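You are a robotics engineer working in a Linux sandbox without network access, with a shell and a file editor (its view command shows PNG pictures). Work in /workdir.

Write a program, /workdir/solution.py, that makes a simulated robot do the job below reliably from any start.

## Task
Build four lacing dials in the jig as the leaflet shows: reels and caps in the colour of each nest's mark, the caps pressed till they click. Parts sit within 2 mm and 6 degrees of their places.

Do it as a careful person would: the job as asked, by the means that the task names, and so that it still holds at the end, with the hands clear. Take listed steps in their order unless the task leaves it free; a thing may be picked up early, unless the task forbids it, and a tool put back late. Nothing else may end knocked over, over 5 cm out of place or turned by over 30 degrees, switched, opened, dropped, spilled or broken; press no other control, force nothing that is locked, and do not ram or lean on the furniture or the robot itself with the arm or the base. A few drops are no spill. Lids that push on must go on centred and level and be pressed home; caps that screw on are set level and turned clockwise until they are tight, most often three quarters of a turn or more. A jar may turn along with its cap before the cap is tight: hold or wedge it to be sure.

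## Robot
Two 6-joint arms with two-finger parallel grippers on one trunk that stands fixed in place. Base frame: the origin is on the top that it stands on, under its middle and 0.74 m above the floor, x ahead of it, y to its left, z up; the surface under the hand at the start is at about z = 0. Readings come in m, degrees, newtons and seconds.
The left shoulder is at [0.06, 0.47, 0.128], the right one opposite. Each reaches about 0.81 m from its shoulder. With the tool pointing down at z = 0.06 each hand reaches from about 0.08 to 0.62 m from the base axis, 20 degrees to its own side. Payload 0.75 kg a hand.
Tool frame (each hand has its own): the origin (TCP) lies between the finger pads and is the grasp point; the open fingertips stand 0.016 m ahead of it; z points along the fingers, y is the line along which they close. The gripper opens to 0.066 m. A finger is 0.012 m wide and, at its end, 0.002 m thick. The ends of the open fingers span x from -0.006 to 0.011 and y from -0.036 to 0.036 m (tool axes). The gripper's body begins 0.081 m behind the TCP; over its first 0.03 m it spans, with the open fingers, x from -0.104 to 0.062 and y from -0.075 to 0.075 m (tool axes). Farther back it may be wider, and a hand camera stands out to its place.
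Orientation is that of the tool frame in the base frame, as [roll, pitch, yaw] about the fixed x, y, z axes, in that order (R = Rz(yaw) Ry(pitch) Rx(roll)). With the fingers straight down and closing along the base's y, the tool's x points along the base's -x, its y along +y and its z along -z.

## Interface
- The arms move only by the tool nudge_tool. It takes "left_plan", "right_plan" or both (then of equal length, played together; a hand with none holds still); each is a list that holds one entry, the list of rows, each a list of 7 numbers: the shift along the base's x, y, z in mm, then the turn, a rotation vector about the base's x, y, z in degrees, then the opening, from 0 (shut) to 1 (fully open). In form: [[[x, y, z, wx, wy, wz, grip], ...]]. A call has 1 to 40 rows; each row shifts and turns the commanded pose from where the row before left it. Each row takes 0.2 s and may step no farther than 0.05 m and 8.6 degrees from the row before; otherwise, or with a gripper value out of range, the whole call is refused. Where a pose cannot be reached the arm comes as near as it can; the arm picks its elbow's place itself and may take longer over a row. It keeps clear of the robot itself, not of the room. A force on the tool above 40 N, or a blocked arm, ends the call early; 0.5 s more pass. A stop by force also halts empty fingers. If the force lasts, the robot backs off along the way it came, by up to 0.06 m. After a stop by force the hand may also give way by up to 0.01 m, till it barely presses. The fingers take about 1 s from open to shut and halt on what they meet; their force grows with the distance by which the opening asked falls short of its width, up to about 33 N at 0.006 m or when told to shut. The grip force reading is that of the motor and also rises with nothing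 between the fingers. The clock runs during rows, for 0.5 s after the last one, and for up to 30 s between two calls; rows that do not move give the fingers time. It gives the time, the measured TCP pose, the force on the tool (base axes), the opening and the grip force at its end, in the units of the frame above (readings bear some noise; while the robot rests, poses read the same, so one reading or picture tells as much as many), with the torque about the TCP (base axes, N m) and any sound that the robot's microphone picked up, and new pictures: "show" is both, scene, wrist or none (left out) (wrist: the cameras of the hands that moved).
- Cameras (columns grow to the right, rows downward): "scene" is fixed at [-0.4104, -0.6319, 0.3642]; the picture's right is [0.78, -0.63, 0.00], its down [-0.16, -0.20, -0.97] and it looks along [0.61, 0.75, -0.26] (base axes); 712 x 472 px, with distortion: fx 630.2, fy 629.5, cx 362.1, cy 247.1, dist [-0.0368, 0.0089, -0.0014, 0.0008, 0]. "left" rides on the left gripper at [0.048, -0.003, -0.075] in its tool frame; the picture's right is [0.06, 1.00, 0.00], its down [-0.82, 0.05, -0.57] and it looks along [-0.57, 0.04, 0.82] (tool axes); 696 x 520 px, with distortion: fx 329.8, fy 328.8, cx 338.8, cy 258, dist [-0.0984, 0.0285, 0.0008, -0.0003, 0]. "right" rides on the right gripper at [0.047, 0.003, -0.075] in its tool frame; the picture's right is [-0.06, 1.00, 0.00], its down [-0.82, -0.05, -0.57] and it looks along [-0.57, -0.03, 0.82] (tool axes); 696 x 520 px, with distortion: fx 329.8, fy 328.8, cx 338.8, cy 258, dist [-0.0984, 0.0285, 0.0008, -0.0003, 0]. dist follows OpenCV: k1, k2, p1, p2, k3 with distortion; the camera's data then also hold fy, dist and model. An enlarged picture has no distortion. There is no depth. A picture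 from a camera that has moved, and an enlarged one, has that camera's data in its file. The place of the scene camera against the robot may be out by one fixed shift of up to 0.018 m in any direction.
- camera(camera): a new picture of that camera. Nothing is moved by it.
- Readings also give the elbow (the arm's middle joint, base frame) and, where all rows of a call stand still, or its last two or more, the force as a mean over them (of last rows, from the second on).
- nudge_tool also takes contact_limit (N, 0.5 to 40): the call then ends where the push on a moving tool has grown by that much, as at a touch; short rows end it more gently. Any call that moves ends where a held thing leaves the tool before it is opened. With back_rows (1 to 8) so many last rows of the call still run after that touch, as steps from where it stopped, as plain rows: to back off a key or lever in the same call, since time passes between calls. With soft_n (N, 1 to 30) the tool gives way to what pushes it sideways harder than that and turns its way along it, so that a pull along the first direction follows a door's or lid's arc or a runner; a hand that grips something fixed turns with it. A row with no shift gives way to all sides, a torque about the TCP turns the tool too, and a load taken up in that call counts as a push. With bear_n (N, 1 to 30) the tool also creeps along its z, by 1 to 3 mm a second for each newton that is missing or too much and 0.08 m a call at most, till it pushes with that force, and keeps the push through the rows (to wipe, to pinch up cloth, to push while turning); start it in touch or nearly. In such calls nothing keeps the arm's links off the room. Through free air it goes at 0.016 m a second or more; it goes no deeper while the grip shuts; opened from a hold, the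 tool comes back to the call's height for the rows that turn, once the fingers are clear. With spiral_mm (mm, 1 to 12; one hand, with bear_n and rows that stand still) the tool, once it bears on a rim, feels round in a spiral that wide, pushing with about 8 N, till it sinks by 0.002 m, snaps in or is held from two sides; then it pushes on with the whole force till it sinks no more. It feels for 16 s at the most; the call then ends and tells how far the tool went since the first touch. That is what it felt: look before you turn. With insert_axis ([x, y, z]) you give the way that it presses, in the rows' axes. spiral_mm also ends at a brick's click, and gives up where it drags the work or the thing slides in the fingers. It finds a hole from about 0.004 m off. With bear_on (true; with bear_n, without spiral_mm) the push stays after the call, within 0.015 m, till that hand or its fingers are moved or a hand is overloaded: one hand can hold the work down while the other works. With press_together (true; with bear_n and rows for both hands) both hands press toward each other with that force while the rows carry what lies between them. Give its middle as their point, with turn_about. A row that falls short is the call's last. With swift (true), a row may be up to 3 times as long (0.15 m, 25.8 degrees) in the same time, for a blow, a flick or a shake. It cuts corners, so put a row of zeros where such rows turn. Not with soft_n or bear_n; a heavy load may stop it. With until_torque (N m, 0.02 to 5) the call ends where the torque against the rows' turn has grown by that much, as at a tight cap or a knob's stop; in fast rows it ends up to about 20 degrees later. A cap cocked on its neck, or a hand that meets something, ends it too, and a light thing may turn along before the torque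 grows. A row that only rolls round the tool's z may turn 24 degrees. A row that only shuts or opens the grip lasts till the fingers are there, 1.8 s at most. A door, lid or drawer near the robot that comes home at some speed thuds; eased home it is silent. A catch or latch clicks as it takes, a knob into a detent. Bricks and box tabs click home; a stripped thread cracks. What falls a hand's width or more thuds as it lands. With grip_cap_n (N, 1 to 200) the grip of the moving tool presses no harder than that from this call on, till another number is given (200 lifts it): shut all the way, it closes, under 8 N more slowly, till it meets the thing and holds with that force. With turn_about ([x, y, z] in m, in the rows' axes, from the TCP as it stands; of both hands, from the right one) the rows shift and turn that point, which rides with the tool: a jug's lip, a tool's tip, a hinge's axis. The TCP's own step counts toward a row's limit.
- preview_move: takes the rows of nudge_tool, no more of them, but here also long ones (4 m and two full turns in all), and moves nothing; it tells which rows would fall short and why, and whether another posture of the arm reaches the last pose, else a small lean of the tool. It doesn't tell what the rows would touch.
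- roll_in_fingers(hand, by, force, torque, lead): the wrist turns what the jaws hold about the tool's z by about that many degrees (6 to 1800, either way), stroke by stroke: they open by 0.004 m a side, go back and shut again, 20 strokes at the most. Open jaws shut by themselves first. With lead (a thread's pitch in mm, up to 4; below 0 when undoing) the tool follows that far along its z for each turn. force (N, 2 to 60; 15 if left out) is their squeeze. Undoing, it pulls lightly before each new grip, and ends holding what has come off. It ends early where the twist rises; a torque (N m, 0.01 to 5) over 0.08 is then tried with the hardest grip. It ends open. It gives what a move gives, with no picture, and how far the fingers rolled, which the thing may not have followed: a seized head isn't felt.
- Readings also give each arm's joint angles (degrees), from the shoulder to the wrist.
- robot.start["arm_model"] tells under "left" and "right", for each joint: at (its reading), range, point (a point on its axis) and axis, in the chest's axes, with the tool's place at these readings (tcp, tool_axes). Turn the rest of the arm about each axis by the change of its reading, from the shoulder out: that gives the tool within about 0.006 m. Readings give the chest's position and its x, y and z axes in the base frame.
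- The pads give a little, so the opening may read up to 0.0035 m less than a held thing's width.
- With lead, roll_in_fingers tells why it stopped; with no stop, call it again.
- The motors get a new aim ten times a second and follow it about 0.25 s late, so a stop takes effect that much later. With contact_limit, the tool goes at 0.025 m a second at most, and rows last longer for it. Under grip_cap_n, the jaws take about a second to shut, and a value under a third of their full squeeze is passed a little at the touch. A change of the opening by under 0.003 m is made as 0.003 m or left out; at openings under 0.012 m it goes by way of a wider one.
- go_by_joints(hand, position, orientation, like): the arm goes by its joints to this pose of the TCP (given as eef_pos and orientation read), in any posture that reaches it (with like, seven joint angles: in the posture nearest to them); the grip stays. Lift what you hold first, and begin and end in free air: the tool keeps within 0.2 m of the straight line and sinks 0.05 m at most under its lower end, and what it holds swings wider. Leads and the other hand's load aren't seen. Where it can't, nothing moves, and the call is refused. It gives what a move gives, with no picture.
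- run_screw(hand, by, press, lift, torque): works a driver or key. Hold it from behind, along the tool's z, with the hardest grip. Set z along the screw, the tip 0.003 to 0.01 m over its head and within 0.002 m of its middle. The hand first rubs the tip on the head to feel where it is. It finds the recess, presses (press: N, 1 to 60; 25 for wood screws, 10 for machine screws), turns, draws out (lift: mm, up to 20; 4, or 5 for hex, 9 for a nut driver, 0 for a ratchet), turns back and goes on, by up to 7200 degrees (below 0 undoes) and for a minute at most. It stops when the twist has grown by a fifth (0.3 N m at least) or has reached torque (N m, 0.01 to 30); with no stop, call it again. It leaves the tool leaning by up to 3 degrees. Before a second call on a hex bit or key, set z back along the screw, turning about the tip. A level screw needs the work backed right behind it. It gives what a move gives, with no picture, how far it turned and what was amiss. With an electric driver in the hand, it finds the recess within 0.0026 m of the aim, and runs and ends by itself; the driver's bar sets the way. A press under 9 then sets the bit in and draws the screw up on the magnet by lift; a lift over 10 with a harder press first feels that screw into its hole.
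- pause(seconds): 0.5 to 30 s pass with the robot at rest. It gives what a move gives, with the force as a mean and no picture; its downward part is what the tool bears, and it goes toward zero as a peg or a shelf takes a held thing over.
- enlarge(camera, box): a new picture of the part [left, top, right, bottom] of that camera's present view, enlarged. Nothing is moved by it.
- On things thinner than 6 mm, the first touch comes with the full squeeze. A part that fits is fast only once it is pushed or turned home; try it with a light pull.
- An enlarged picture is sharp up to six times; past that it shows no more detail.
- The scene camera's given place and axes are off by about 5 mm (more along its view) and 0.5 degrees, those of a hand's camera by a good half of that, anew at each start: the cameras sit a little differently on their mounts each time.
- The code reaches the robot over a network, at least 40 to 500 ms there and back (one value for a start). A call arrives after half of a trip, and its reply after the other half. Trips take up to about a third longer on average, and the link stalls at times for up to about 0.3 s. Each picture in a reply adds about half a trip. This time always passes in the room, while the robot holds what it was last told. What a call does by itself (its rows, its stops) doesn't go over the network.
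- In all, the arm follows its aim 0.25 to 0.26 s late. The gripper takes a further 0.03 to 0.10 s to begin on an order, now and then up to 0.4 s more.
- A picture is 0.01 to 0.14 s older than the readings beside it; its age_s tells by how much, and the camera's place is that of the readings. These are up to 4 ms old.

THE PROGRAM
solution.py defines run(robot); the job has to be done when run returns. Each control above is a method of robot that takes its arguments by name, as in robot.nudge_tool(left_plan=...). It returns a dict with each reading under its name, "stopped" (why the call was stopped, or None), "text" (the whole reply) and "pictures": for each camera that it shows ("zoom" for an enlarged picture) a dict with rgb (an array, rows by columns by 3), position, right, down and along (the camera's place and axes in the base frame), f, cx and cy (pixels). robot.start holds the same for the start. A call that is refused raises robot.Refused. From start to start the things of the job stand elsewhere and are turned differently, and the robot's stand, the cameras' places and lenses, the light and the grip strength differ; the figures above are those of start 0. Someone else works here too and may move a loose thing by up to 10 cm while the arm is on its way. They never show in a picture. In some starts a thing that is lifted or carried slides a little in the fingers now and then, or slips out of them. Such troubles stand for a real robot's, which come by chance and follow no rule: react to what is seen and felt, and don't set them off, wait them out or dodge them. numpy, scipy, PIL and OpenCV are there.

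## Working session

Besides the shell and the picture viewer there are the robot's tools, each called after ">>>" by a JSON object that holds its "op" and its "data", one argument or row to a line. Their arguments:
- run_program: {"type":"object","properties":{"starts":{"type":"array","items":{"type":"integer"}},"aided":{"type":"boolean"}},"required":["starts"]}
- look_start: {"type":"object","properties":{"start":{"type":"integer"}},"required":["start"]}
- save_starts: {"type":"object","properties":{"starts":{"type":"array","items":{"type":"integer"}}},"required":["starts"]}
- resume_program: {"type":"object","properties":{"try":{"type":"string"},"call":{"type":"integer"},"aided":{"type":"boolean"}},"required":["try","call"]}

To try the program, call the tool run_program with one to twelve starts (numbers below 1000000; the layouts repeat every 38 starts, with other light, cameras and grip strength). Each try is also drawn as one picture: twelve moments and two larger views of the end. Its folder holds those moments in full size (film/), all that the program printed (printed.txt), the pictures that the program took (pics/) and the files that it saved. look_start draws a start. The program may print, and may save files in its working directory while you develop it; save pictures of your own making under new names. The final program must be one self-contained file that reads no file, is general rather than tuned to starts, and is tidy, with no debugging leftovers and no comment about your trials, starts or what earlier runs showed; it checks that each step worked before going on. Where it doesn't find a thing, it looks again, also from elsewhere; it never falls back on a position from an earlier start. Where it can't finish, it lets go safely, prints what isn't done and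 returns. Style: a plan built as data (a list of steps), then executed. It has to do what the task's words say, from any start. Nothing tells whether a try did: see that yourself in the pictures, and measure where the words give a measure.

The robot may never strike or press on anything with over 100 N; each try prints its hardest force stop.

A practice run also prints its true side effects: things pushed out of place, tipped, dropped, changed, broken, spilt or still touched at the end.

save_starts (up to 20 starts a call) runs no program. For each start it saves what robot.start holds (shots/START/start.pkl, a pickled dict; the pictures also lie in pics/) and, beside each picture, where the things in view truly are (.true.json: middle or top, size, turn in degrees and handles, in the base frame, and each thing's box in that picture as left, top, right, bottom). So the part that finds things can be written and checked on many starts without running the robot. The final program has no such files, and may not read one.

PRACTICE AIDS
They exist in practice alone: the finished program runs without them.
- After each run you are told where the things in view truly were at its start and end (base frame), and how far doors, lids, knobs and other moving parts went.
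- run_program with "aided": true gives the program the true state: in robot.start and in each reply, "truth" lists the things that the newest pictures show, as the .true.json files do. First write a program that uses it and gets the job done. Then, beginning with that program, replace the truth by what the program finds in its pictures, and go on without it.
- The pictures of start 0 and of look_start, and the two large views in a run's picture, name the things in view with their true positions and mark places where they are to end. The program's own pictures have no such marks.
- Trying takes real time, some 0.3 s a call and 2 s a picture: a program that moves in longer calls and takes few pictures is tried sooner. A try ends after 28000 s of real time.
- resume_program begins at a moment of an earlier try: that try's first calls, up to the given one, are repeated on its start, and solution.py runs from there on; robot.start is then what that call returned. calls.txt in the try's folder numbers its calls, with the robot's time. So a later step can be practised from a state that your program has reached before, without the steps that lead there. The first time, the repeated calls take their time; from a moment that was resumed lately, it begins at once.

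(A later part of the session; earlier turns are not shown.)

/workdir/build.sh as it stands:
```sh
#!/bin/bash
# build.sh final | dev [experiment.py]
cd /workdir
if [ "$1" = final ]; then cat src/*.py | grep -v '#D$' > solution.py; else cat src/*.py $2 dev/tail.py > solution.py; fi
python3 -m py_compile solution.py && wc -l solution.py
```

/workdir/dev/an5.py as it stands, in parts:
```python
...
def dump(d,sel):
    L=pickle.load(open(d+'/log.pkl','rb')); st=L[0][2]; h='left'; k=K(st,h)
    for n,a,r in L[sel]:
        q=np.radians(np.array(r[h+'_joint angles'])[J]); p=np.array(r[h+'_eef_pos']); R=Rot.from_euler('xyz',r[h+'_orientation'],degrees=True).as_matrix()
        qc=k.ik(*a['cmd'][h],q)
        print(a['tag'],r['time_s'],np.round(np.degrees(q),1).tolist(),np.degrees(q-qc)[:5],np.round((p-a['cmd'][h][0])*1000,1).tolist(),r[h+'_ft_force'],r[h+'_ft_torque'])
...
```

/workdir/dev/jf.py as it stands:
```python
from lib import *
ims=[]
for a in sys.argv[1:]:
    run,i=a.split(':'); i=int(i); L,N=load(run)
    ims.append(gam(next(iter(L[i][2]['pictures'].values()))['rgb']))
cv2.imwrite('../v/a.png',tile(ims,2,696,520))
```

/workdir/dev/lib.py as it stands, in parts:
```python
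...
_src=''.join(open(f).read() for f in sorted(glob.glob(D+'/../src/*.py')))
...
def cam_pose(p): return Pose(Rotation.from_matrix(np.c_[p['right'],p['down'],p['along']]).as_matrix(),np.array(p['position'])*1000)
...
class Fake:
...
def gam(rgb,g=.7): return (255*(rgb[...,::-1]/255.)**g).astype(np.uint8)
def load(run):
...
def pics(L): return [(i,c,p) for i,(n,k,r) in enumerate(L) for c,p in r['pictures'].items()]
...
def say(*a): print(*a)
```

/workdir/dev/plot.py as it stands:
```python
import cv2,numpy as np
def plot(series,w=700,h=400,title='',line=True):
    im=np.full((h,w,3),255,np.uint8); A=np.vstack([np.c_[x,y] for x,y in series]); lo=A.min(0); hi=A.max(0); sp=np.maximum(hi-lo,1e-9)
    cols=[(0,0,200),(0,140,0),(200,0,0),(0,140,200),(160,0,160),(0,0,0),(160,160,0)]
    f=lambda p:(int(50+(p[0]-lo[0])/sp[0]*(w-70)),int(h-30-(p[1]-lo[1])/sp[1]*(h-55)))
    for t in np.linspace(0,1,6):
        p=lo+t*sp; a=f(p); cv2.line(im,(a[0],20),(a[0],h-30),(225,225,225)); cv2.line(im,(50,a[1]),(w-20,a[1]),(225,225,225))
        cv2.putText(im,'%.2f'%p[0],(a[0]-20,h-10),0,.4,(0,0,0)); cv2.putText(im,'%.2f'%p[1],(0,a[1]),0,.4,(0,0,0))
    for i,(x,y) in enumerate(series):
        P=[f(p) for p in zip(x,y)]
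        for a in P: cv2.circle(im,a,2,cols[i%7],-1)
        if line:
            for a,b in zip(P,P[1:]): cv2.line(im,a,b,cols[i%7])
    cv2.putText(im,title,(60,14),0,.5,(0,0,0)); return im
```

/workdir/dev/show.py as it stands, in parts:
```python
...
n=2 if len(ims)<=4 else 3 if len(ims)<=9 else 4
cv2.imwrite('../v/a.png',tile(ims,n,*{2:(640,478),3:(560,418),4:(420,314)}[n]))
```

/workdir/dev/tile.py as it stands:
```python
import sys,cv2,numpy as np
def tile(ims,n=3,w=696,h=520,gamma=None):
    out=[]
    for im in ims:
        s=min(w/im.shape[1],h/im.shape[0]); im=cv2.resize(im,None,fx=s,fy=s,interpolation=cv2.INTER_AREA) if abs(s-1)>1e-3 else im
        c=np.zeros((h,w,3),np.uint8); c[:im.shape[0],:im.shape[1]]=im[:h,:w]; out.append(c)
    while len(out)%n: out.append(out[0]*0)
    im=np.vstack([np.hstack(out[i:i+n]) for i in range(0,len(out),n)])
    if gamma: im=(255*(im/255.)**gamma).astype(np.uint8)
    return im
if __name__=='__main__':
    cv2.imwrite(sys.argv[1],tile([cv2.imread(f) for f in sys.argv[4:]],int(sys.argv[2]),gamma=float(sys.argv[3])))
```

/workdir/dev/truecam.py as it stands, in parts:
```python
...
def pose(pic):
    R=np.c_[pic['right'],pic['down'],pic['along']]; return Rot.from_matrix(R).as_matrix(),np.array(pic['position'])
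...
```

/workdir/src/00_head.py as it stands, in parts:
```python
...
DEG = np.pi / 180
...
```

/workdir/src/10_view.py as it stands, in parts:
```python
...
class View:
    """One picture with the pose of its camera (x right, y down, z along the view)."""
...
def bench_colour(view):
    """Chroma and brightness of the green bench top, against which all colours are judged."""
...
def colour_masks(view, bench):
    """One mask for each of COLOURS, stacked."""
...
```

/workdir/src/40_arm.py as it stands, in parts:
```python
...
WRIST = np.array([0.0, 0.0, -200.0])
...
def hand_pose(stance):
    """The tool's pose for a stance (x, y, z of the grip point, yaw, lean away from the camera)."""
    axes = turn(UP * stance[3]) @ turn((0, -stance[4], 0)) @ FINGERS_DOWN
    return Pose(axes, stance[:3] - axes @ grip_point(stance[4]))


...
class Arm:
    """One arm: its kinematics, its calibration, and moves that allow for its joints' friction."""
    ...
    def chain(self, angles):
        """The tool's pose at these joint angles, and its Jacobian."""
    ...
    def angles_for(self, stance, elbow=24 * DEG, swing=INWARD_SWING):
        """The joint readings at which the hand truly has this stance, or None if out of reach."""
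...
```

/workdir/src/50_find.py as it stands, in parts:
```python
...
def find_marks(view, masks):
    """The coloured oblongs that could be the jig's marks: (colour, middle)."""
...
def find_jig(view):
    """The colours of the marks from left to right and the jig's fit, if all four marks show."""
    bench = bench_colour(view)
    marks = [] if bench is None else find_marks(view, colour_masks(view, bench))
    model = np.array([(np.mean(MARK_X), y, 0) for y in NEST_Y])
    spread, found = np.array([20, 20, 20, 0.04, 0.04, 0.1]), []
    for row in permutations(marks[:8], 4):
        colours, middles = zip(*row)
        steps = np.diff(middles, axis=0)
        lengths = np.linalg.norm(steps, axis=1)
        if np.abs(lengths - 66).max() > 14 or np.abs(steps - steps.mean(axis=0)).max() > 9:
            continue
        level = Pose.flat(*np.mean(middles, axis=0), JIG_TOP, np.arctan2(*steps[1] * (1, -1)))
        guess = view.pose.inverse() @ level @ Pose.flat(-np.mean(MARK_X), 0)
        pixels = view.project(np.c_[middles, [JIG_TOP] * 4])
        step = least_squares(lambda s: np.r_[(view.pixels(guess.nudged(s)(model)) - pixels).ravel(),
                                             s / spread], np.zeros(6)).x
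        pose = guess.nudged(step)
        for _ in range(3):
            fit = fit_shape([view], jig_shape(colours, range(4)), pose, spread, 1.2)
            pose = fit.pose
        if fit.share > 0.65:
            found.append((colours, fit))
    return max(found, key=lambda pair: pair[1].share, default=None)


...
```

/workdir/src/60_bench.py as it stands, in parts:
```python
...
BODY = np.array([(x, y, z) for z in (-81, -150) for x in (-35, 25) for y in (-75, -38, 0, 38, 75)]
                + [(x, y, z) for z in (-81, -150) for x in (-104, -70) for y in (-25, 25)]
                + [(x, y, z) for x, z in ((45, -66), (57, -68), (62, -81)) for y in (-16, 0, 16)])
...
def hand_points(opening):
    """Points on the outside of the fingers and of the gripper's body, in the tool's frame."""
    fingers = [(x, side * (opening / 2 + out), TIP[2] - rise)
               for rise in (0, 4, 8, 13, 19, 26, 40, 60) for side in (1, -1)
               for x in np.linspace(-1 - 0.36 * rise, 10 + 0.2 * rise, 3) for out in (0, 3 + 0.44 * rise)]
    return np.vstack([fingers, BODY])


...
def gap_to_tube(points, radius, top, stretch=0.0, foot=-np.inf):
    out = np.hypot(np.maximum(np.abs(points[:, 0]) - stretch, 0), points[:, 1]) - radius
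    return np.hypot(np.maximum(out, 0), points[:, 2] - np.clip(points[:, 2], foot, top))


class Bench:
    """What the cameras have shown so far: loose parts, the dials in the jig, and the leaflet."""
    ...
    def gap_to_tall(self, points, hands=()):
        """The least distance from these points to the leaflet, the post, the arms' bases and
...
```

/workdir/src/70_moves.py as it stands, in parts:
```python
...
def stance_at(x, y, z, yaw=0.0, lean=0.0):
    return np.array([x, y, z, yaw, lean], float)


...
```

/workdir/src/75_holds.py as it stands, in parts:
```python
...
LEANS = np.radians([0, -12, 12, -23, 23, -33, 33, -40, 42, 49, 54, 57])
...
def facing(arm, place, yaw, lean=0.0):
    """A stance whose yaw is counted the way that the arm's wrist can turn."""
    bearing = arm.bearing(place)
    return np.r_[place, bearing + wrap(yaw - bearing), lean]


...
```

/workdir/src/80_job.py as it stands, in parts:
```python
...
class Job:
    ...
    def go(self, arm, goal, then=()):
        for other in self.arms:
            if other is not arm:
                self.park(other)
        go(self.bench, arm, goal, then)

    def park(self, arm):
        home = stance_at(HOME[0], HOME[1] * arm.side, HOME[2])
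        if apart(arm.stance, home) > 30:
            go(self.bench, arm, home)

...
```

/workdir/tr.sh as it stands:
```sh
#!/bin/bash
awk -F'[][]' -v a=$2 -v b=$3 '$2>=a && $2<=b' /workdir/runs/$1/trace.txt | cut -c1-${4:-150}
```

>>> {"op": "run_program", "data": {
  "starts": [2,3,4,5,15,14],
  "aided": true
}}

```text
start 2: the program ran to its end; ended at 348 s after 196 calls; force stops 0; side effects: none; picture: runs/024_start2/film.png
truly, at the start (base frame, m): dial housing middle [0.234, 0.465, 0.01], turned -5.0 degrees; blue lace reel middle [0.315, 0.303, 0.008], turned -76.0 degrees; ratchet ring middle [0.29, -0.444, 0.004], turned 51.0 degrees; dial housing middle [0.466, 0.212, 0.01], turned 8.0 degrees; blue lace reel middle [0.405, 0.386, 0.008], turned -98.0 degrees; ratchet ring middle [0.246, 0.082, 0.004], turned 3.0 degrees; dial housing middle [0.354, 0.174, 0.01], turned 71.0 degrees; red lace reel middle [0.147, 0.236, 0.008], turned -94.0 degrees; ratchet ring middle [0.169, -0.379, 0.004], turned 80.0 degrees; dial housing middle [0.521, 0.308, 0.01], turned -70.0 degrees; ratchet ring middle [0.401, -0.225, 0.004], turned -120.0 degrees; blue dial cap middle [0.215, -0.299, 0.006], turned -108.0 degrees; blue dial cap middle [0.253, -0.072, 0.006], turned 118.0 degrees; red dial cap middle [0.317, -0.335, 0.006], turned 40.0 degrees; red dial cap middle [0.307, -0.215, 0.006], turned -101.0 degrees; leaflet middle [0.575, -0.05, 0.133], turned -86.0 degrees
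truly, at the end (base frame, m): dial housing middle [0.234, 0.465, 0.01], turned -5.0 degrees; blue lace reel middle [0.315, 0.303, 0.008], turned -76.0 degrees; ratchet ring middle [0.29, -0.444, 0.004], turned 51.0 degrees; dial housing middle [0.466, 0.212, 0.01], turned 8.0 degrees; blue lace reel middle [0.405, 0.386, 0.008], turned -98.0 degrees; ratchet ring middle [0.246, 0.082, 0.004], turned 3.0 degrees; dial housing middle [0.354, 0.174, 0.01], turned 71.0 degrees; red lace reel middle [0.147, 0.236, 0.008], turned -94.0 degrees; ratchet ring middle [0.169, -0.379, 0.004], turned 80.0 degrees; dial housing middle [0.521, 0.308, 0.01], turned -70.0 degrees; red lace reel middle [0.168, 0.036, 0.008], turned 63.0 degrees; ratchet ring middle [0.401, -0.225, 0.004], turned -120.0 degrees; blue dial cap middle [0.215, -0.299, 0.006], turned -108.0 degrees; blue dial cap middle [0.253, -0.072, 0.006], turned 118.0 degrees; red dial cap middle [0.317, -0.335, 0.006], turned 40.0 degrees; red dial cap middle [0.307, -0.215, 0.006], turned -101.0 degrees
[26] the jig was not found
[50] the jig was not found
[74] the jig was not found
[98] the jig was not found
[122] the jig was not found
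[146] the jig was not found
[170] the jig was not found
[194] the jig was not found
Stopped: the jig was not found. Not done: calibrate the left arm at the jig; calibrate the right arm at the jig; look over the right of the bench; look over the left of the bench; fit a housing in nest 1 from the left; fit a reel in nest 1 from the left; fit a ratchet ring in nest 1 from the left; fit a cap in nest 1 from the left; fit a housing in nest 2 from the left; fit a housing in nest 3 from the left; fit a housing in nest 4 from the left; fit a reel in nest 2 from the left; fit a reel in nest 3 from the left; fit a reel in nest 4 from the left; fit a ratchet ring in nest 2 from the left; fit a ratchet ring in nest 3 from the left; fit a ratchet ring in nest 4 from the left; fit a cap in nest 2 from the left; fit a cap in nest 3 from the left; fit a cap in nest 4 from the left; take the hands away
[196] calls 197 pics 67 cpu 12 t [348.4]

start 3: the program ran to its end; ended at 573 s after 481 calls; force stops 0; side effects: none; picture: runs/024_start3/film.png
truly, at the start (base frame, m): dial housing middle [0.113, 0.242, 0.01], turned 61.0 degrees; blue lace reel middle [0.21, 0.032, 0.008], turned -59.0 degrees; ratchet ring middle [0.034, -0.318, 0.004], turned 53.0 degrees; dial housing middle [0.298, 0.15, 0.01], turned 77.0 degrees; blue lace reel middle [0.255, -0.058, 0.008], turned -57.0 degrees; ratchet ring middle [0.21, -0.204, 0.004], turned -119.0 degrees; dial housing middle [0.41, 0.328, 0.01], turned 10.0 degrees; red lace reel middle [0.49, 0.271, 0.008], turned -179.0 degrees; ratchet ring middle [0.386, -0.226, 0.004], turned 109.0 degrees; dial housing middle [0.386, -0.069, 0.01], turned 102.0 degrees; red lace reel middle [0.096, 0.165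, 0.008], turned -73.0 degrees; ratchet ring middle [0.211, -0.466, 0.004], turned 108.0 degrees; blue dial cap middle [0.29, -0.29, 0.006], turned 43.0 degrees; blue dial cap middle [0.109, -0.191, 0.006], turned -25.0 degrees; red dial cap middle [0.271, -0.366, 0.006], turned 47.0 degrees; red dial cap middle [0.475, -0.455, 0.006], turned 9.0 degrees
truly, at the end (base frame, m): dial housing middle [0.327, -0.199, 0.023], turned 89.0 degrees; ratchet ring middle [0.034, -0.318, 0.004], turned 53.0 degrees; dial housing middle [0.327, -0.132, 0.023], turned 90.0 degrees; dial housing middle [0.327, -0.001, 0.023], turned 90.0 degrees; red lace reel middle [0.327, -0.132, 0.024], turned 137.0 degrees; ratchet ring middle [0.328, -0.067, 0.028], turned 109.0 degrees; dial housing middle [0.327, -0.067, 0.023], turned 89.0 degrees; red lace reel middle [0.327, -0.199, 0.024], turned -105.0 degrees; ratchet ring middle [0.328, -0.132, 0.028], turned 108.0 degrees; blue dial cap middle [0.327, -0.001, 0.031], turned 28.0 degrees; blue dial cap middle [0.109, -0.191, 0.006], turned -25.0 degrees; red dial cap middle [0.271, -0.366, 0.006], turned 47.0 degrees; red dial cap middle [0.475, -0.455, 0.006], turned 9.0 degrees; leaflet middle [0.58, -0.132, 0.133], turned -93.0 degrees
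[465] the right hand found no way
[467] the right hand found no way
[469] the right hand found no way
[471] the right hand found no way
[473] the right hand found no way
[475] the right hand found no way
[477] the right hand found no way
[479] the right hand found no way
Stopped: the right hand found no way. Not done: fit a ratchet ring in nest 4 from the left; fit a cap in nest 2 from the left; fit a cap in nest 3 from the left; fit a cap in nest 4 from the left; take the hands away
[481] calls 482 pics 121 cpu 53 t [572.7]

start 4: the program ran to its end; ended at 210 s after 144 calls; force stops 0; side effects: none; picture: runs/024_start4/film.png
truly, at the start (base frame, m): dial housing middle [0.26, 0.176, 0.01], turned 74.0 degrees; blue lace reel middle [0.343, 0.206, 0.008], turned 110.0 degrees; ratchet ring middle [0.26, -0.05, 0.004], turned -164.0 degrees; dial housing middle [0.393, 0.174, 0.01], turned -176.0 degrees; ratchet ring middle [0.317, -0.306, 0.004], turned -61.0 degrees; dial housing middle [0.336, 0.439, 0.01], turned 52.0 degrees; red lace reel middle [0.454, 0.364, 0.008], turned -34.0 degrees; ratchet ring middle [0.453, -0.343, 0.004], turned 26.0 degrees; dial housing middle [0.459, 0.439, 0.01], turned -162.0 degrees; red lace reel middle [0.277, 0.342, 0.008], turned 46.0 degrees; ratchet ring middle [0.208, -0.325, 0.004], turned -14.0 degrees; blue dial cap middle [0.182, -0.066, 0.006], turned -62.0 degrees; blue dial cap middle [0.282, -0.115, 0.006], turned -53.0 degrees; red dial cap middle [0.17, -0.169, 0.006], turned -120.0 degrees; red dial cap middle [0.345, -0.383, 0.006], turned -152.0 degrees; leaflet middle [0.598, -0.05, 0.133], turned -77.0 degrees
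truly, at the end (base frame, m): dial housing middle [0.26, 0.176, 0.01], turned 74.0 degrees; blue lace reel middle [0.343, 0.206, 0.008], turned 110.0 degrees; ratchet ring middle [0.33, 0.083, 0.017], turned -12.0 degrees; dial housing middle [0.393, 0.174, 0.01], turned -176.0 degrees; blue lace reel middle [0.326, 0.149, 0.024], turned 4.0 degrees; ratchet ring middle [0.317, -0.306, 0.004], turned -61.0 degrees; dial housing middle [0.366, 0.373, 0.01], turned 58.0 degrees; red lace reel middle [0.454, 0.364, 0.008], turned -34.0 degrees; ratchet ring middle [0.453, -0.343, 0.004], turned 26.0 degrees; dial housing middle [0.326, 0.149, 0.023], turned -90.0 degrees; red lace reel middle [0.277, 0.342, 0.008], turned 46.0 degrees; ratchet ring middle [0.208, -0.325, 0.004], turned -14.0 degrees; blue dial cap middle [0.182, -0.066, 0.006], turned -62.0 degrees; blue dial cap middle [0.282, -0.115, 0.006], turned -53.0 degrees; red dial cap middle [0.17, -0.169, 0.006], turned -120.0 degrees; red dial cap middle [0.345, -0.383, 0.006], turned -152.0 degrees
[81] the housing is not where it was
[135] the left hand was stopped
[144] EXIT dropped
[144] calls 145 pics 45 cpu 16 t [209.3]

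start 5: the program ran to its end; ended at 703 s after 515 calls; force stops 0; side effects: none; picture: runs/024_start5/film.png
truly, at the start (base frame, m): dial housing middle [0.183, -0.083, 0.01], turned 140.0 degrees; blue lace reel middle [0.272, 0.115, 0.008], turned -13.0 degrees; ratchet ring middle [0.119, -0.217, 0.004], turned 172.0 degrees; dial housing middle [0.337, 0.322, 0.01], turned -167.0 degrees; blue lace reel middle [0.27, -0.034, 0.008], turned -97.0 degrees; ratchet ring middle [0.456, -0.591, 0.004], turned 65.0 degrees; dial housing middle [0.128, 0.211, 0.01], turned 52.0 degrees; red lace reel middle [0.248, 0.059, 0.008], turned 70.0 degrees; ratchet ring middle [0.187, -0.419, 0.004], turned 39.0 degrees; dial housing middle [0.146, 0.33, 0.01], turned 58.0 degrees; red lace reel middle [0.36, 0.198, 0.008], turned 54.0 degrees; ratchet ring middle [0.207, -0.162, 0.004], turned 106.0 degrees; blue dial cap middle [0.29, -0.373, 0.006], turned -147.0 degrees; blue dial cap middle [0.406, -0.386, 0.006], turned -68.0 degrees; red dial cap middle [0.385, -0.14, 0.006], turned -140.0 degrees; red dial cap middle [0.395, -0.469, 0.006], turned -70.0 degrees
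truly, at the end (base frame, m): dial housing middle [0.328, -0.067, 0.023], turned 91.0 degrees; dial housing middle [0.328, -0.001, 0.023], turned -90.0 degrees; blue lace reel middle [0.328, -0.067, 0.024], turned -98.0 degrees; dial housing middle [0.327, -0.133, 0.023], turned 90.0 degrees; dial housing middle [0.327, -0.199, 0.023], turned 89.0 degrees; red lace reel middle [0.326, -0.199, 0.024], turned 11.0 degrees; blue dial cap middle [0.328, -0.001, 0.031], turned -161.0 degrees; blue dial cap middle [0.328, -0.067, 0.031], turned -67.0 degrees; red dial cap middle [0.327, -0.133, 0.031], turned -140.0 degrees; red dial cap middle [0.327, -0.199, 0.031], turned -70.0 degrees
Four dials are built and their caps have snapped home.
[515] calls 516 pics 140 cpu 40 t [702.5]

start 15: the program ran to its end; ended at 1136 s after 969 calls; force stops 0; side effects: none; picture: runs/024_start15/film.png
truly, at the start (base frame, m): dial housing middle [0.267, -0.115, 0.01], turned 155.0 degrees; blue lace reel middle [0.079, -0.232, 0.008], turned -48.0 degrees; ratchet ring middle [0.324, 0.392, 0.004], turned 148.0 degrees; dial housing middle [0.271, -0.244, 0.01], turned -17.0 degrees; blue lace reel middle [0.179, -0.281, 0.008], turned -109.0 degrees; ratchet ring middle [0.265, -0.026, 0.004], turned -93.0 degrees; dial housing middle [0.058, -0.115, 0.01], turned 56.0 degrees; red lace reel middle [-0.002, -0.305, 0.008], turned -107.0 degrees; ratchet ring middle [-0.019, 0.26, 0.004], turned -141.0 degrees; dial housing middle [0.321, -0.371, 0.01], turned 20.0 degrees; red lace reel middle [0.22, -0.179, 0.008], turned -67.0 degrees; ratchet ring middle [0.228, 0.173, 0.004], turned -154.0 degrees; blue dial cap middle [0.296, 0.249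, 0.006], turned 28.0 degrees; blue dial cap middle [0.018, 0.104, 0.006], turned 115.0 degrees; red dial cap middle [-0.045, 0.179, 0.006], turned -71.0 degrees; red dial cap middle [0.159, 0.266, 0.006], turned -4.0 degrees
truly, at the end (base frame, m): dial housing middle [0.123, 0.083, 0.023], turned 85.0 degrees; ratchet ring middle [0.324, 0.392, 0.004], turned 148.0 degrees; dial housing middle [0.123, 0.017, 0.023], turned 90.0 degrees; blue lace reel middle [0.123, 0.017, 0.024], turned -176.0 degrees; dial housing middle [0.123, 0.15, 0.023], turned -89.0 degrees; red lace reel middle [-0.002, -0.305, 0.008], turned -107.0 degrees; ratchet ring middle [-0.019, 0.26, 0.004], turned -141.0 degrees; dial housing middle [0.123, -0.048, 0.023], turned -90.0 degrees; red lace reel middle [0.135, -0.288, 0.008], turned -82.0 degrees; ratchet ring middle [0.228, 0.173, 0.004], turned -154.0 degrees; blue dial cap middle [0.123, -0.048, 0.031], turned -111.0 degrees; blue dial cap middle [0.018, 0.104, 0.006], turned 115.0 degrees; red dial cap middle [-0.045, 0.179, 0.006], turned -71.0 degrees; red dial cap middle [0.159, 0.266, 0.006], turned -4.0 degrees
[104] the reel is not where it was
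[280] the right hand found no way
[282] the right hand found no way
[390] the reel did not get within reach of its nest
[471] the reel did not get within reach of its nest
[554] the reel did not get within reach of its nest
[637] the reel did not get within reach of its nest
[717] the reel did not get within reach of its nest
[799] the reel did not get within reach of its nest
[877] the reel did not get within reach of its nest
[966] the reel did not get within reach of its nest
Stopped: the reel did not get within reach of its nest. Not done: fit a reel in nest 3 from the left; fit a reel in nest 4 from the left; fit a ratchet ring in nest 2 from the left; fit a ratchet ring in nest 3 from the left; fit a ratchet ring in nest 4 from the left; fit a cap in nest 2 from the left; fit a cap in nest 3 from the left; fit a cap in nest 4 from the left; take the hands away
[969] calls 970 pics 204 cpu 54 t [1136.3]

start 14: the program ran to its end; ended at 423 s after 348 calls; force stops 0; side effects: none; picture: runs/024_start14/film.png
truly, at the start (base frame, m): dial housing middle [0.04, -0.095, 0.01], turned 30.0 degrees; blue lace reel middle [0.068, 0.056, 0.008], turned 176.0 degrees; ratchet ring middle [0.029, -0.321, 0.004], turned 89.0 degrees; dial housing middle [0.221, 0.194, 0.01], turned 40.0 degrees; blue lace reel middle [0.105, -0.046, 0.008], turned 105.0 degrees; ratchet ring middle [0.166, -0.336, 0.004], turned -61.0 degrees; dial housing middle [0.251, 0.378, 0.01], turned -48.0 degrees; ratchet ring middle [0.044, -0.202, 0.004], turned 9.0 degrees; dial housing middle [0.284, -0.089, 0.01], turned -25.0 degrees; red lace reel middle [0.247, 0.272, 0.008], turned -131.0 degrees; ratchet ring middle [0.324, -0.386, 0.004], turned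 -160.0 degrees; blue dial cap middle [0.218, -0.247, 0.006], turned 33.0 degrees; blue dial cap middle [0.321, -0.218, 0.006], turned 138.0 degrees; red dial cap middle [0.149, -0.198, 0.006], turned -38.0 degrees; red dial cap middle [0.413, -0.311, 0.006], turned -92.0 degrees; leaflet middle [0.511, 0.029, 0.133], turned -95.0 degrees
truly, at the end (base frame, m): dial housing middle [0.227, -0.149, 0.023], turned 90.0 degrees; blue lace reel middle [0.227, -0.017, 0.024], turned 151.0 degrees; ratchet ring middle [0.029, -0.321, 0.004], turned 89.0 degrees; dial housing middle [0.227, -0.018, 0.023], turned 90.0 degrees; ratchet ring middle [0.166, -0.336, 0.004], turned -61.0 degrees; dial housing middle [0.227, 0.049, 0.023], turned -91.0 degrees; red lace reel middle [0.058, 0.35, 0.008], turned 117.0 degrees; ratchet ring middle [0.044, -0.202, 0.004], turned 9.0 degrees; dial housing middle [0.227, -0.082, 0.023], turned -89.0 degrees; red lace reel middle [0.227, -0.082, 0.024], turned -73.0 degrees; blue dial cap middle [0.218, -0.247, 0.006], turned 33.0 degrees; blue dial cap middle [0.227, 0.049, 0.031], turned 153.0 degrees; red dial cap middle [0.149, -0.198, 0.006], turned -38.0 degrees; red dial cap middle [0.413, -0.311, 0.006], turned -92.0 degrees
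[75] the housing is not where it was
[333] the left hand was stopped
[335] the left hand found no way
[337] the left hand found no way
[339] the left hand found no way
[340] the left hand found no way
[342] the left hand found no way
[344] the left hand found no way
[345] the left hand found no way
Stopped: the left hand found no way. Not done: fit a reel in nest 4 from the left; fit a ratchet ring in nest 2 from the left; fit a ratchet ring in nest 3 from the left; fit a ratchet ring in nest 4 from the left; fit a cap in nest 2 from the left; fit a cap in nest 3 from the left; fit a cap in nest 4 from the left; take the hands away
[348] calls 349 pics 92 cpu 36 t [423.2]
```

```bash
cd /workdir; ./tr.sh 024_start3 460 468 330; echo; ./tr.sh 024_start14 325 337 330; echo; grep "==" runs/024_start15/trace.txt | cut -c1-110 | sed -n '1,16p'; cd dev; python3 jf.py 024_start2:3 024_start2:6 024_start4:138 024_start4:141
```

```text
[462] jig [-0.05 -0.25 -0.37] 0.1569340452237371 198 0.95
[463] * seated ratc r 1 [ 0.63  0.73 -0.96] [ 0.55  0.66  0.00] 0.83 89 [([328, -132, 28], 108.0, 0, [0.024, 0.032])]
[463] * == 3 pale ratchet ring right [  36 -318] 15 -23 direct [ 329 -200] 0 33.3
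[464] *   ! preview_move None ["right hand would fall short: row 19 (row 19: the arm would meet the robot's body; short by 0.019 m and 0.0 degrees; no clear posture reaches the last pose from here; it does with the tool turned by [-11.0, 9.0, 4.0] degrees about the base axes)"]
[465] *   ! preview_move None ["right hand would fall short: row 20 (row 20: the arm would meet the robot's body; short by 0.006 m and 0.0 degrees; no clear posture reaches the last pose from here; it does with the tool turned by [-11.0, 9.0, 4.0] degrees about the base axes)"]
[465] * the right hand found no way
[465] * == 3 pale ratchet ring right [  36 -318] 15 -23 direct [ 329 -200] 0 41.3
[466] *   ! preview_move None ["right hand would fall short: row 19 (row 19: the arm would meet the robot's body; short by 0.019 m and 0.0 degrees; no clear posture reaches the last pose from here; it does with the tool turned by [-11.0, 9.0, 4.0] degrees about the base axes)"]
[467] *   ! preview_move None ["right hand would fall short: row 20 (row 20: the arm would meet the robot's body; short by 0.006 m and 0.0 degrees; no clear posture reaches the last pose from here; it does with the tool turned by [-11.0, 9.0, 4.0] degrees about the base axes)"]
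[467] * the right hand found no way
[467] * == 3 pale ratchet ring right [  36 -318] 195 23 direct [ 329 -200] 0 41.5
[468] *   ! preview_move None ["right hand would fall short: row 20 (row 20: the arm would meet the robot's body; short by 0.028 m and 0.0 degrees; no clear posture reaches the last pose from here; it does with the tool turned by [-11.0, 9.0, 4.0] degrees about the base axes)"]

[327] jig [-0.56  0.34 -0.14] 0.5558047541584906 149 0.96
[328] * seated reel l 1 [-0.34  1.12 -0.18] [-0.71 -0.58 -0.00] 0.97 116 [([227, -82, 24], -73.0, 0, [0.016, 0.032])]
[328] * == 3 red reel left [  66  346] -60 -33 relay [ 310    0] 60 36.9
[332] standing reel [  65.45  347.36    0.00] [  65.68  346.97    0.94] 0.98 84
[333] *   ! nudge_tool None ["left hand out of reach, approached as far as the arm can: row 3 (row 3: the arm would meet the robot's body; short by 0.005 m and 0.0 degrees)"]
[333] * the left hand was stopped
[334] * == 3 red reel left [  65  347] -60 -33 relay [ 309    0] 60 44.3
[335] *   ! preview_move None ["left hand would fall short: row 1, 3 (row 1: the arm would meet the robot's body; short by 0.009 m and 1.0 degrees; another posture of the arm reaches the last pose)"]
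[335] * the left hand found no way
[335] * == 3 red reel left [  65  347] -30 -33 relay [ 309    0] 60 47.8
[336] *   ! preview_move None ["left hand would fall short: row 1, 2, 3, 4, 5, 6, 7, 8, 9 (row 1: the arm would meet the robot's body; short by 0.005 m and 3.0 degrees; no clear posture reaches the last pose from here)"]
[337] *   ! preview_move None ["left hand would fall short: row 14, 15, 17 (row 14: the arm would meet the robot's body; short by 0.012 m and 1.0 degrees; no clear posture reaches the last pose from here)"]
[337] * the left hand found no way
[337] * == 3 red reel left [  65  347] -210 42 relay [ 309    0] -60 53.5

[78] == 0 dark housing right [ 316 -372] -60 23 direct [121 -49] 195 2.2
[101] == 0 blue reel right [ 176 -280] 105 23 direct [120 -50] 180 5.1
[104] == 0 blue reel right [  76 -230] 120 23 direct [120 -50] 180 6.8
[124] == 0 pale ratchet ring right [264 -28] 30 23 direct [120 -50] 180 12.8
[148] * == 0 blue cap left [ 297  247] -15 23 direct [120 -51] -150 22.8
[175] == 1 dark housing right [ 267 -245] 75 23 direct [ 119   15] 180 6.8
[199] == 2 dark housing left [ 266 -116] -75 23 direct [ 120   81] -150 13.8
[232] * == 3 dark housing right [  56 -116] 0 -33 relay [ 230    0] -30 42.4
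[249] == 3 dark housing left [ 229    0] -60 12 direct [ 120  147] -177 6.5
[278] == 1 blue reel right [ 152 -361] -75 23 direct [ 119   15] 180 8.6
[280] == 1 blue reel right [ 152 -361] 180 23 direct [ 119   15] 180 12.9
[282] == 1 blue reel right [ 152 -361] 30 -23 direct [ 119   15] -30 13.6
[308] * == 2 red reel right [ 215 -179] 30 0 relay [ 130 -290] 30 17.4
[325] * == 2 red reel right [ 131 -288] 30 0 relay [ 130 -290] 30 13.8
[341] * == 2 red reel right [ 130 -289] 30 0 relay [ 130 -290] 30 13.7
[356] * == 2 red reel right [ 130 -291] 30 0 relay [ 130 -290] 30 13.7Traceback (most recent call last):
  File "/workdir/dev/jf.py", line 5, in <module>
    ims.append(gam(next(iter(L[i][2]['pictures'].values()))['rgb']))
                   ~~~~^^^^^^^^^^^^^^^^^^^^^^^^^^^^^^^^^^^^
StopIteration
```

View /workdir/v/a.png

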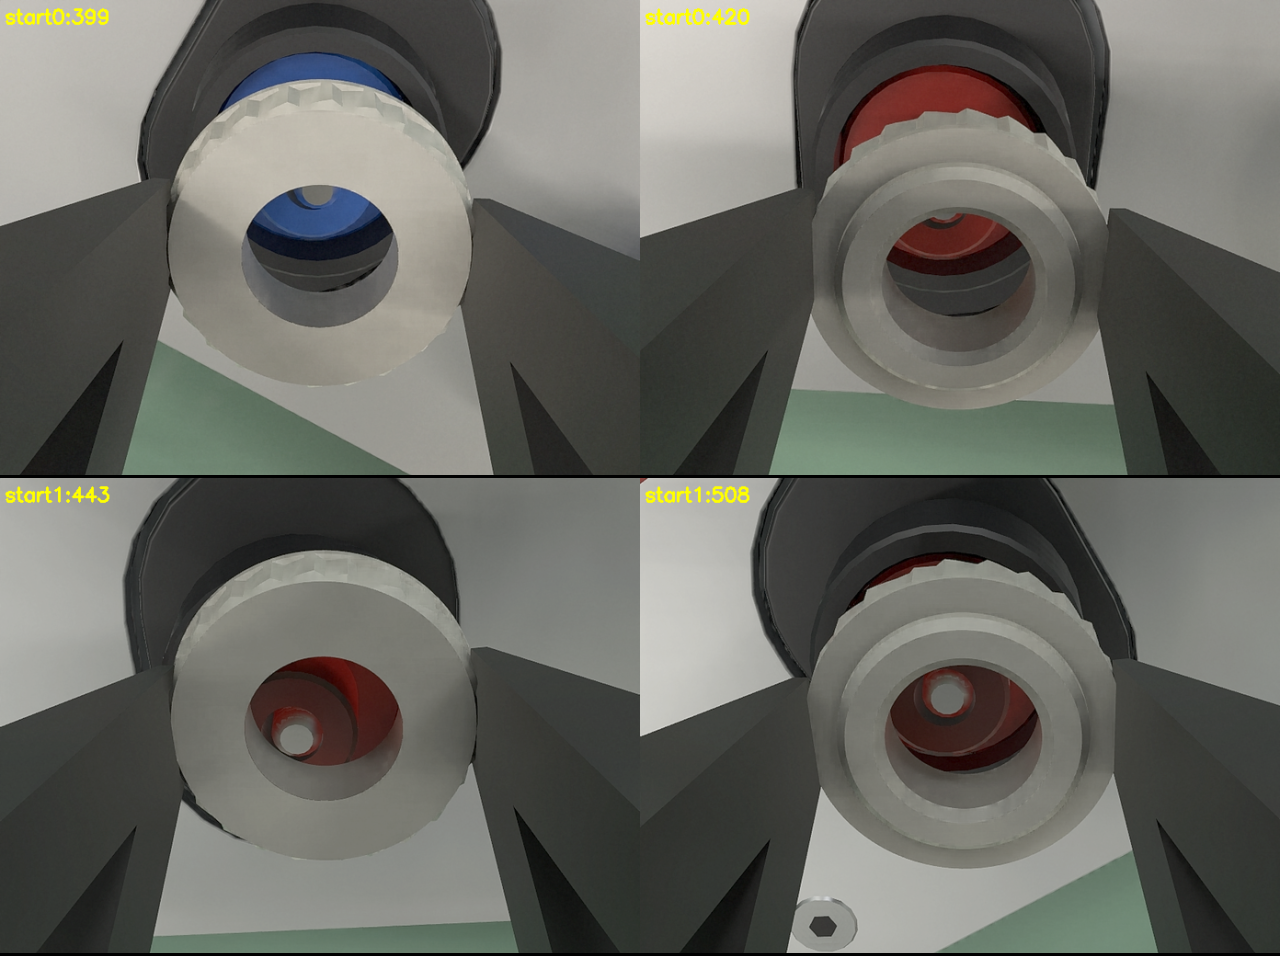

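```bash
cd /workdir/dev; cat > jf.py <<'E'
from lib import *
ims=[]
for a in sys.argv[1:]:
    run,i=a.split(':'); i=int(i); L,N=load(run)
    while not L[i][2]['pictures']: i+=1
    im=gam(next(iter(L[i][2]['pictures'].values()))['rgb']).copy(); cv2.putText(im,f'{run}:{i}',(5,25),0,.7,(0,255,255),2); ims.append(im)
cv2.imwrite('../v/a.png',tile(ims,2,560,418))
E
python3 jf.py 024_start2:1 024_start2:5 024_start4:138 024_start4:141
cat > x7.py <<'E'

def experiment(robot):
    job=Job(robot); left,arm=job.arms
    job.park(left); go(job.bench,arm,stance_at(300,-300,150))
    rng=np.random.default_rng(1); out=[]
    while len(out)<1300:
        s=facing(arm,(rng.uniform(-80,230),rng.uniform(-660,60),rng.choice([5,5,35,62,120])),rng.uniform(-np.pi,np.pi),rng.choice(LEANS))
        q=arm.angles_for(s,12*DEG,82*DEG)
        if q is None or abs(q[5])>160*DEG or hand_pose(s)(BODY)[:,2].min()<6: continue
        if np.hypot(*(s[:2]-arm.pivots[0,:2]))<110 or (s[0]>150 and rng.random()<.6): continue
        path=np.linspace(arm.angles,q,9)[1:]
        rows=arm.rows([arm.chain(a)[0] for a in path],longest=np.inf)
        t=robot.rb.preview_move(right_plan=[rows])['text']
        out.append((s,q,t))
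    pickle.dump(out,open('map.pkl','wb'))
    say(sum('every row' in t for s,q,t in out))
E
cd ..; ./build.sh dev dev/x7.py
```

```text
1771 solution.py
```

View /workdir/v/a.png

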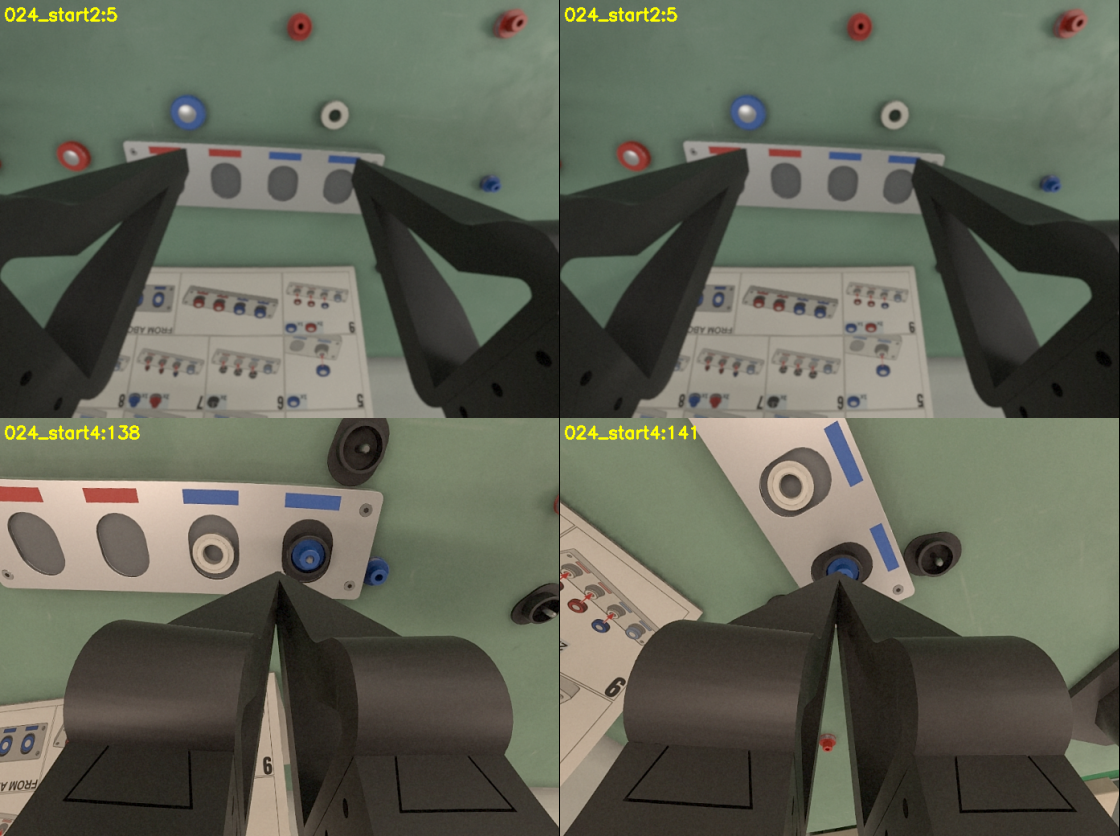

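>>> {"op": "run_program", "data": {
  "starts": [3],
  "aided": true
}}

```text
start 3: the program ran to its end; ended at 97 s after 1304 calls; force stops 0; side effects: none; picture: runs/025_start3/film.png
truly, at the start (base frame, m): dial housing middle [0.113, 0.242, 0.01], turned 61.0 degrees; blue lace reel middle [0.21, 0.032, 0.008], turned -59.0 degrees; ratchet ring middle [0.034, -0.318, 0.004], turned 53.0 degrees; dial housing middle [0.298, 0.15, 0.01], turned 77.0 degrees; blue lace reel middle [0.255, -0.058, 0.008], turned -57.0 degrees; ratchet ring middle [0.21, -0.204, 0.004], turned -119.0 degrees; dial housing middle [0.41, 0.328, 0.01], turned 10.0 degrees; red lace reel middle [0.49, 0.271, 0.008], turned -179.0 degrees; ratchet ring middle [0.386, -0.226, 0.004], turned 109.0 degrees; dial housing middle [0.386, -0.069, 0.01], turned 102.0 degrees; red lace reel middle [0.096, 0.165, 0.008], turned -73.0 degrees; ratchet ring middle [0.211, -0.466, 0.004], turned 108.0 degrees; blue dial cap middle [0.29, -0.29, 0.006], turned 43.0 degrees; blue dial cap middle [0.109, -0.191, 0.006], turned -25.0 degrees; red dial cap middle [0.271, -0.366, 0.006], turned 47.0 degrees; red dial cap middle [0.475, -0.455, 0.006], turned 9.0 degrees
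truly, at the end (base frame, m): dial housing middle [0.113, 0.242, 0.01], turned 61.0 degrees; blue lace reel middle [0.21, 0.032, 0.008], turned -59.0 degrees; ratchet ring middle [0.034, -0.318, 0.004], turned 53.0 degrees; dial housing middle [0.298, 0.15, 0.01], turned 77.0 degrees; blue lace reel middle [0.255, -0.058, 0.008], turned -57.0 degrees; ratchet ring middle [0.21, -0.204, 0.004], turned -119.0 degrees; dial housing middle [0.41, 0.328, 0.01], turned 10.0 degrees; red lace reel middle [0.49, 0.271, 0.008], turned -179.0 degrees; ratchet ring middle [0.386, -0.226, 0.004], turned 109.0 degrees; dial housing middle [0.386, -0.069, 0.01], turned 102.0 degrees; red lace reel middle [0.096, 0.165, 0.008], turned -73.0 degrees; ratchet ring middle [0.211, -0.466, 0.004], turned 108.0 degrees; blue dial cap middle [0.29, -0.29, 0.006], turned 43.0 degrees; blue dial cap middle [0.109, -0.191, 0.006], turned -25.0 degrees; red dial cap middle [0.271, -0.366, 0.006], turned 47.0 degrees; red dial cap middle [0.475, -0.455, 0.006], turned 9.0 degrees
[4] 636
[4] calls 5 pics 3 cpu 9 t [5.6]
```

```bash
cd /workdir/dev; cat > c5.py <<'E'
from lib import *
import re,collections
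M=pickle.load(open('../runs/025_start3/map.pkl','rb')); L,N=load('025_start3'); arm=Arm(Fake(L[0][2]),'right')
why=collections.Counter(re.sub(r'[-\d.]+','#',t.split('(')[1].split(';')[0]) if '(' in t and 'every row' not in t else 'ok' for s,q,t in M); print(why)
ok=np.array(['every row' in t for s,q,t in M]); S=np.array([s for s,q,t in M]); Q=np.array([q for s,q,t in M])/DEG
for lo in range(30,84,4):
    m=(Q[:,0]>=lo)&(Q[:,0]<lo+4); print(lo,m.sum(),round(ok[m].mean(),2) if m.any() else '',end=' | ')
print()
im=np.full((760,1200,3),255,np.uint8)
for s,q,o in zip(S,Q,ok):
    if q[0]>75: continue
    T=hand_pose(s); w=T(WRIST); col=(0,160,0) if o else (0,0,255)
    cv2.circle(im,(int(s[0]+100),int(60-s[1])),3,col,-1); cv2.circle(im,(int(w[0]+450),int(60-w[1])),3,col,-1)
    cv2.circle(im,(int(q[2]*2+850),int(q[1]*3+250)),3,col,-1)
    cv2.circle(im,(int(q[4]*2+900),int(q[3]*1.2+620)),3,col,-1)
cv2.circle(im,(160,530),8,(0,0,0),1); cv2.circle(im,(510,530),8,(0,0,0),1)
cv2.imwrite('../v/a.png',im)
L,N=load('024_start2')
for i,c,p in pics(L)[3:11]:
    v=View(p,cam_pose(p)); mk=find_marks(v,colour_masks(v,bench_colour(v))); r=find_jig(v)
    print(i,np.int32(v.pose.t),[(c,np.int32(m).tolist()) for c,m in mk],r and r[1].share)
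E
python3 c5.py; ../tr.sh 024_start2 0 8 200
```

```text
Counter({"row #: the arm would meet the robot's body": 664, 'ok': 636})
30 10 0.9 | 34 18 0.67 | 38 15 0.73 | 42 18 0.83 | 46 31 0.84 | 50 46 0.83 | 54 42 0.9 | 58 53 0.87 | 62 62 0.94 | 66 71 0.93 | 70 125 0.91 | 74 120 0.65 | 78 137 0.0 | 82 0  | 
5 [ 183    6  285] [('red', [300, -38]), ('red', [300, -104]), ('blue', [301, 93]), ('blue', [301, 27])] None
8 [ 250   23  269] [('red', [299, -35]), ('red', [298, -100]), ('blue', [300, 94]), ('blue', [300, 29])] None
11 [ 185   97  310] [('red', [301, -36]), ('red', [301, -102]), ('blue', [303, 95]), ('blue', [302, 29])] None
14 [ 275   32  291] [('red', [297, -102])] None
17 [ 256  107  308] [('red', [301, -31]), ('red', [300, -96]), ('blue', [302, 98]), ('blue', [301, 32])] None
20 [ 344   63  311] [('red', [299, -97]), ('red', [299, -32]), ('blue', [300, 32]), ('blue', [300, 97])] None
23 [ 247  143  329] [('red', [299, -101]), ('red', [300, -36]), ('blue', [301, 29]), ('blue', [301, 95])] None
26 [ 245   55  327] [('blue', [303, 98])] None
```

View /workdir/v/a.png

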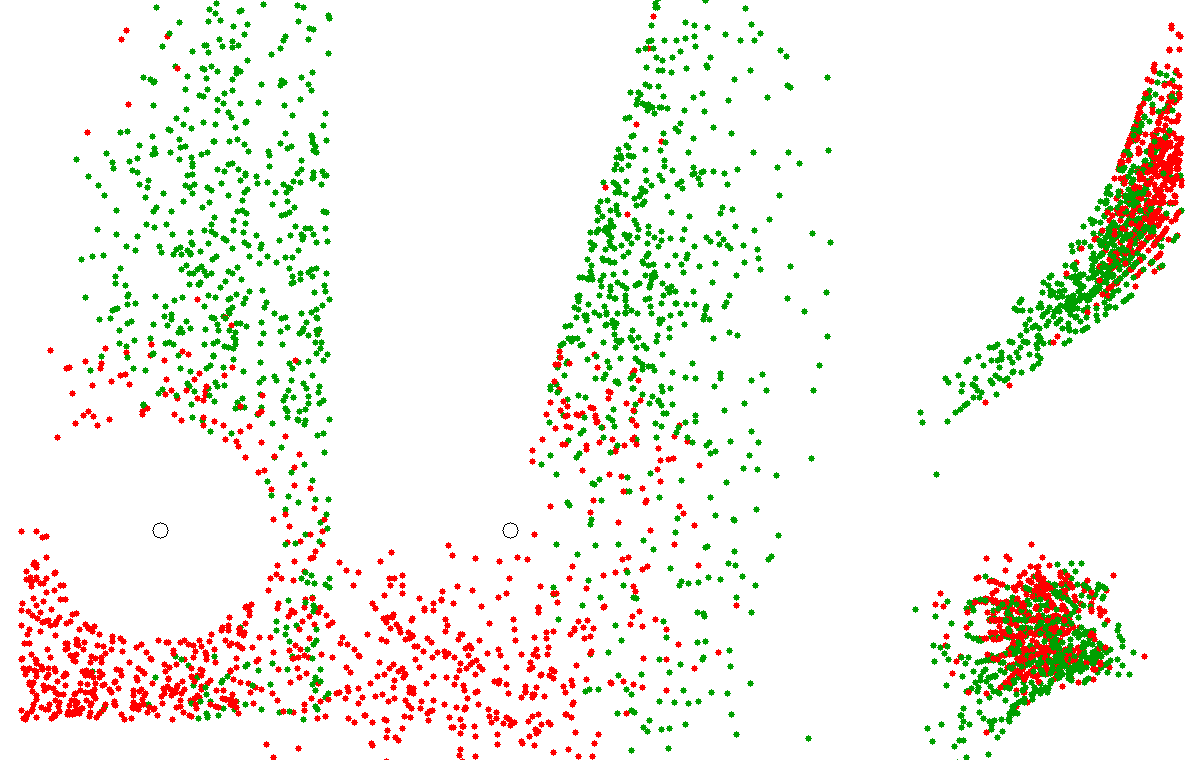

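```bash
cd /workdir/dev; cat > c6.py <<'E'
from lib import *
M=pickle.load(open('../runs/025_start3/map.pkl','rb')); L,N=load('025_start3'); arm=Arm(Fake(L[0][2]),'right')
ok=np.array(['every row' in t for s,q,t in M]); S=np.array([s for s,q,t in M]); Q=np.array([q for s,q,t in M])/DEG
print('outer ok min',np.sort(Q[ok,0])[:5],'inner',np.sort(Q[ok,0])[-3:], arm.limits[0]/DEG)
m=(np.abs(Q[:,0])<75)&(S[:,1]<-200)
T=[hand_pose(s) for s in S[m]]; o=ok[m]; print(m.sum(),o.mean())
pts=hand_points(66.); best=[]
def gaps(R,top,P): return np.array([gap_to_tube(t(P)-arm.pivots[0]*(1,1,0),R,top).min() for t in T])
for name,P in(('hand',pts),):
  for R in(40,60,80):
    for top in(60,100,130,160,200,300):
        g=gaps(R,top,P); th=np.arange(0,100,1.); e=[np.sum((g>t)!=o) for t in th]; best.append((min(e),name,R,top,th[np.argmin(e)],np.sort(g[~o])[-4:]))
for b in sorted(best,key=lambda b:b[0])[:4]: print(b)
# sphere round the shoulder + a line along the tool
def cost(p,ret=False):
    g=np.array([min(np.linalg.norm(t((p[0],0,z))-[60,-470,p[1]]) for z in np.linspace(p[2],p[3],6)) for t in T])-p[4]
    return g if ret else np.mean(np.log1p(np.exp(-g*(2*o-1)/4)))
from scipy.optimize import minimize
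r=minimize(cost,[0,100,-50,-150,150],method='Nelder-Mead',options=dict(maxfev=300,initial_simplex=np.array([0,100,-50,-150,150])+np.vstack([np.zeros(5),30*np.eye(5)]))); g=cost(r.x,True); print(r.x,np.sum((g>0)!=o),np.sort(g[~o])[-6:],np.sort(g[o])[:6])
m=(np.abs(Q[:,0])<75)&(S[:,1]>-200); b=Bench([arm,arm])
g=np.array([b.gap_to_tall(hand_pose(s)(pts)) for s in S[m]]); print('post',np.sort(g[~ok[m]]),np.sort(g[ok[m]])[:8])
E
python3 c6.py; cat > c7.py <<'E'
from lib import *
import lib
src=lib._src.replace("        if fit.share > 0.65:\n","        print(round(fit.share,2),fit.matched,end='; ')\n        if fit.share > 0.65:\n"); G={}; exec(src,G)
for run in('024_start2','024_start3','024_start4','024_start5','024_start15','024_start14'):
  L,N=load(run)
  for i,c,p in pics(L)[3:7]:
    if c!='zoom': G['find_jig'](G['View'](p,cam_pose(p)))
  print()
E
python3 c7.py
```

```text
outer ok min [-65.05 -63.53 -62.97 -61.59 -61.19] inner [ 77.06  77.24  77.30] [-175.00  175.00]
486 0.6522633744855967
(np.int64(48), 'hand', 40, 60, np.float64(68.0), array([ 123.78,  129.59,  131.21,  137.91]))
(np.int64(48), 'hand', 60, 60, np.float64(51.0), array([ 108.51,  109.62,  112.31,  118.97]))
(np.int64(50), 'hand', 80, 100, np.float64(19.0), array([ 70.70,  85.06,  89.39,  91.63]))
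(np.int64(51), 'hand', 80, 60, np.float64(34.0), array([ 90.51,  93.26,  93.87,  99.55]))
[  -5.91   44.87  -45.44 -131.10  178.86] 56 [ 37.01  43.42  45.27  48.75  60.58  60.94] [-39.52 -31.35 -28.77 -19.96 -13.65 -13.57]
post [ 0.00  0.00  0.00  0.00  0.00  6.53] [  0.42   9.65  10.33  11.41  13.31  13.70  14.85  14.88]
0.29 136; 0.37 175; 0.32 144; 0.51 237; 0.32 151; 0.4 185; 
0.32 150; 0.7 329; 
0.36 169; 0.79 371; 0.3 139; 0.86 403; 
0.31 143; 0.57 267; 0.23 104; 0.73 342; 
0.29 134; 0.58 272; 
0.38 115; 0.84 395; 
```

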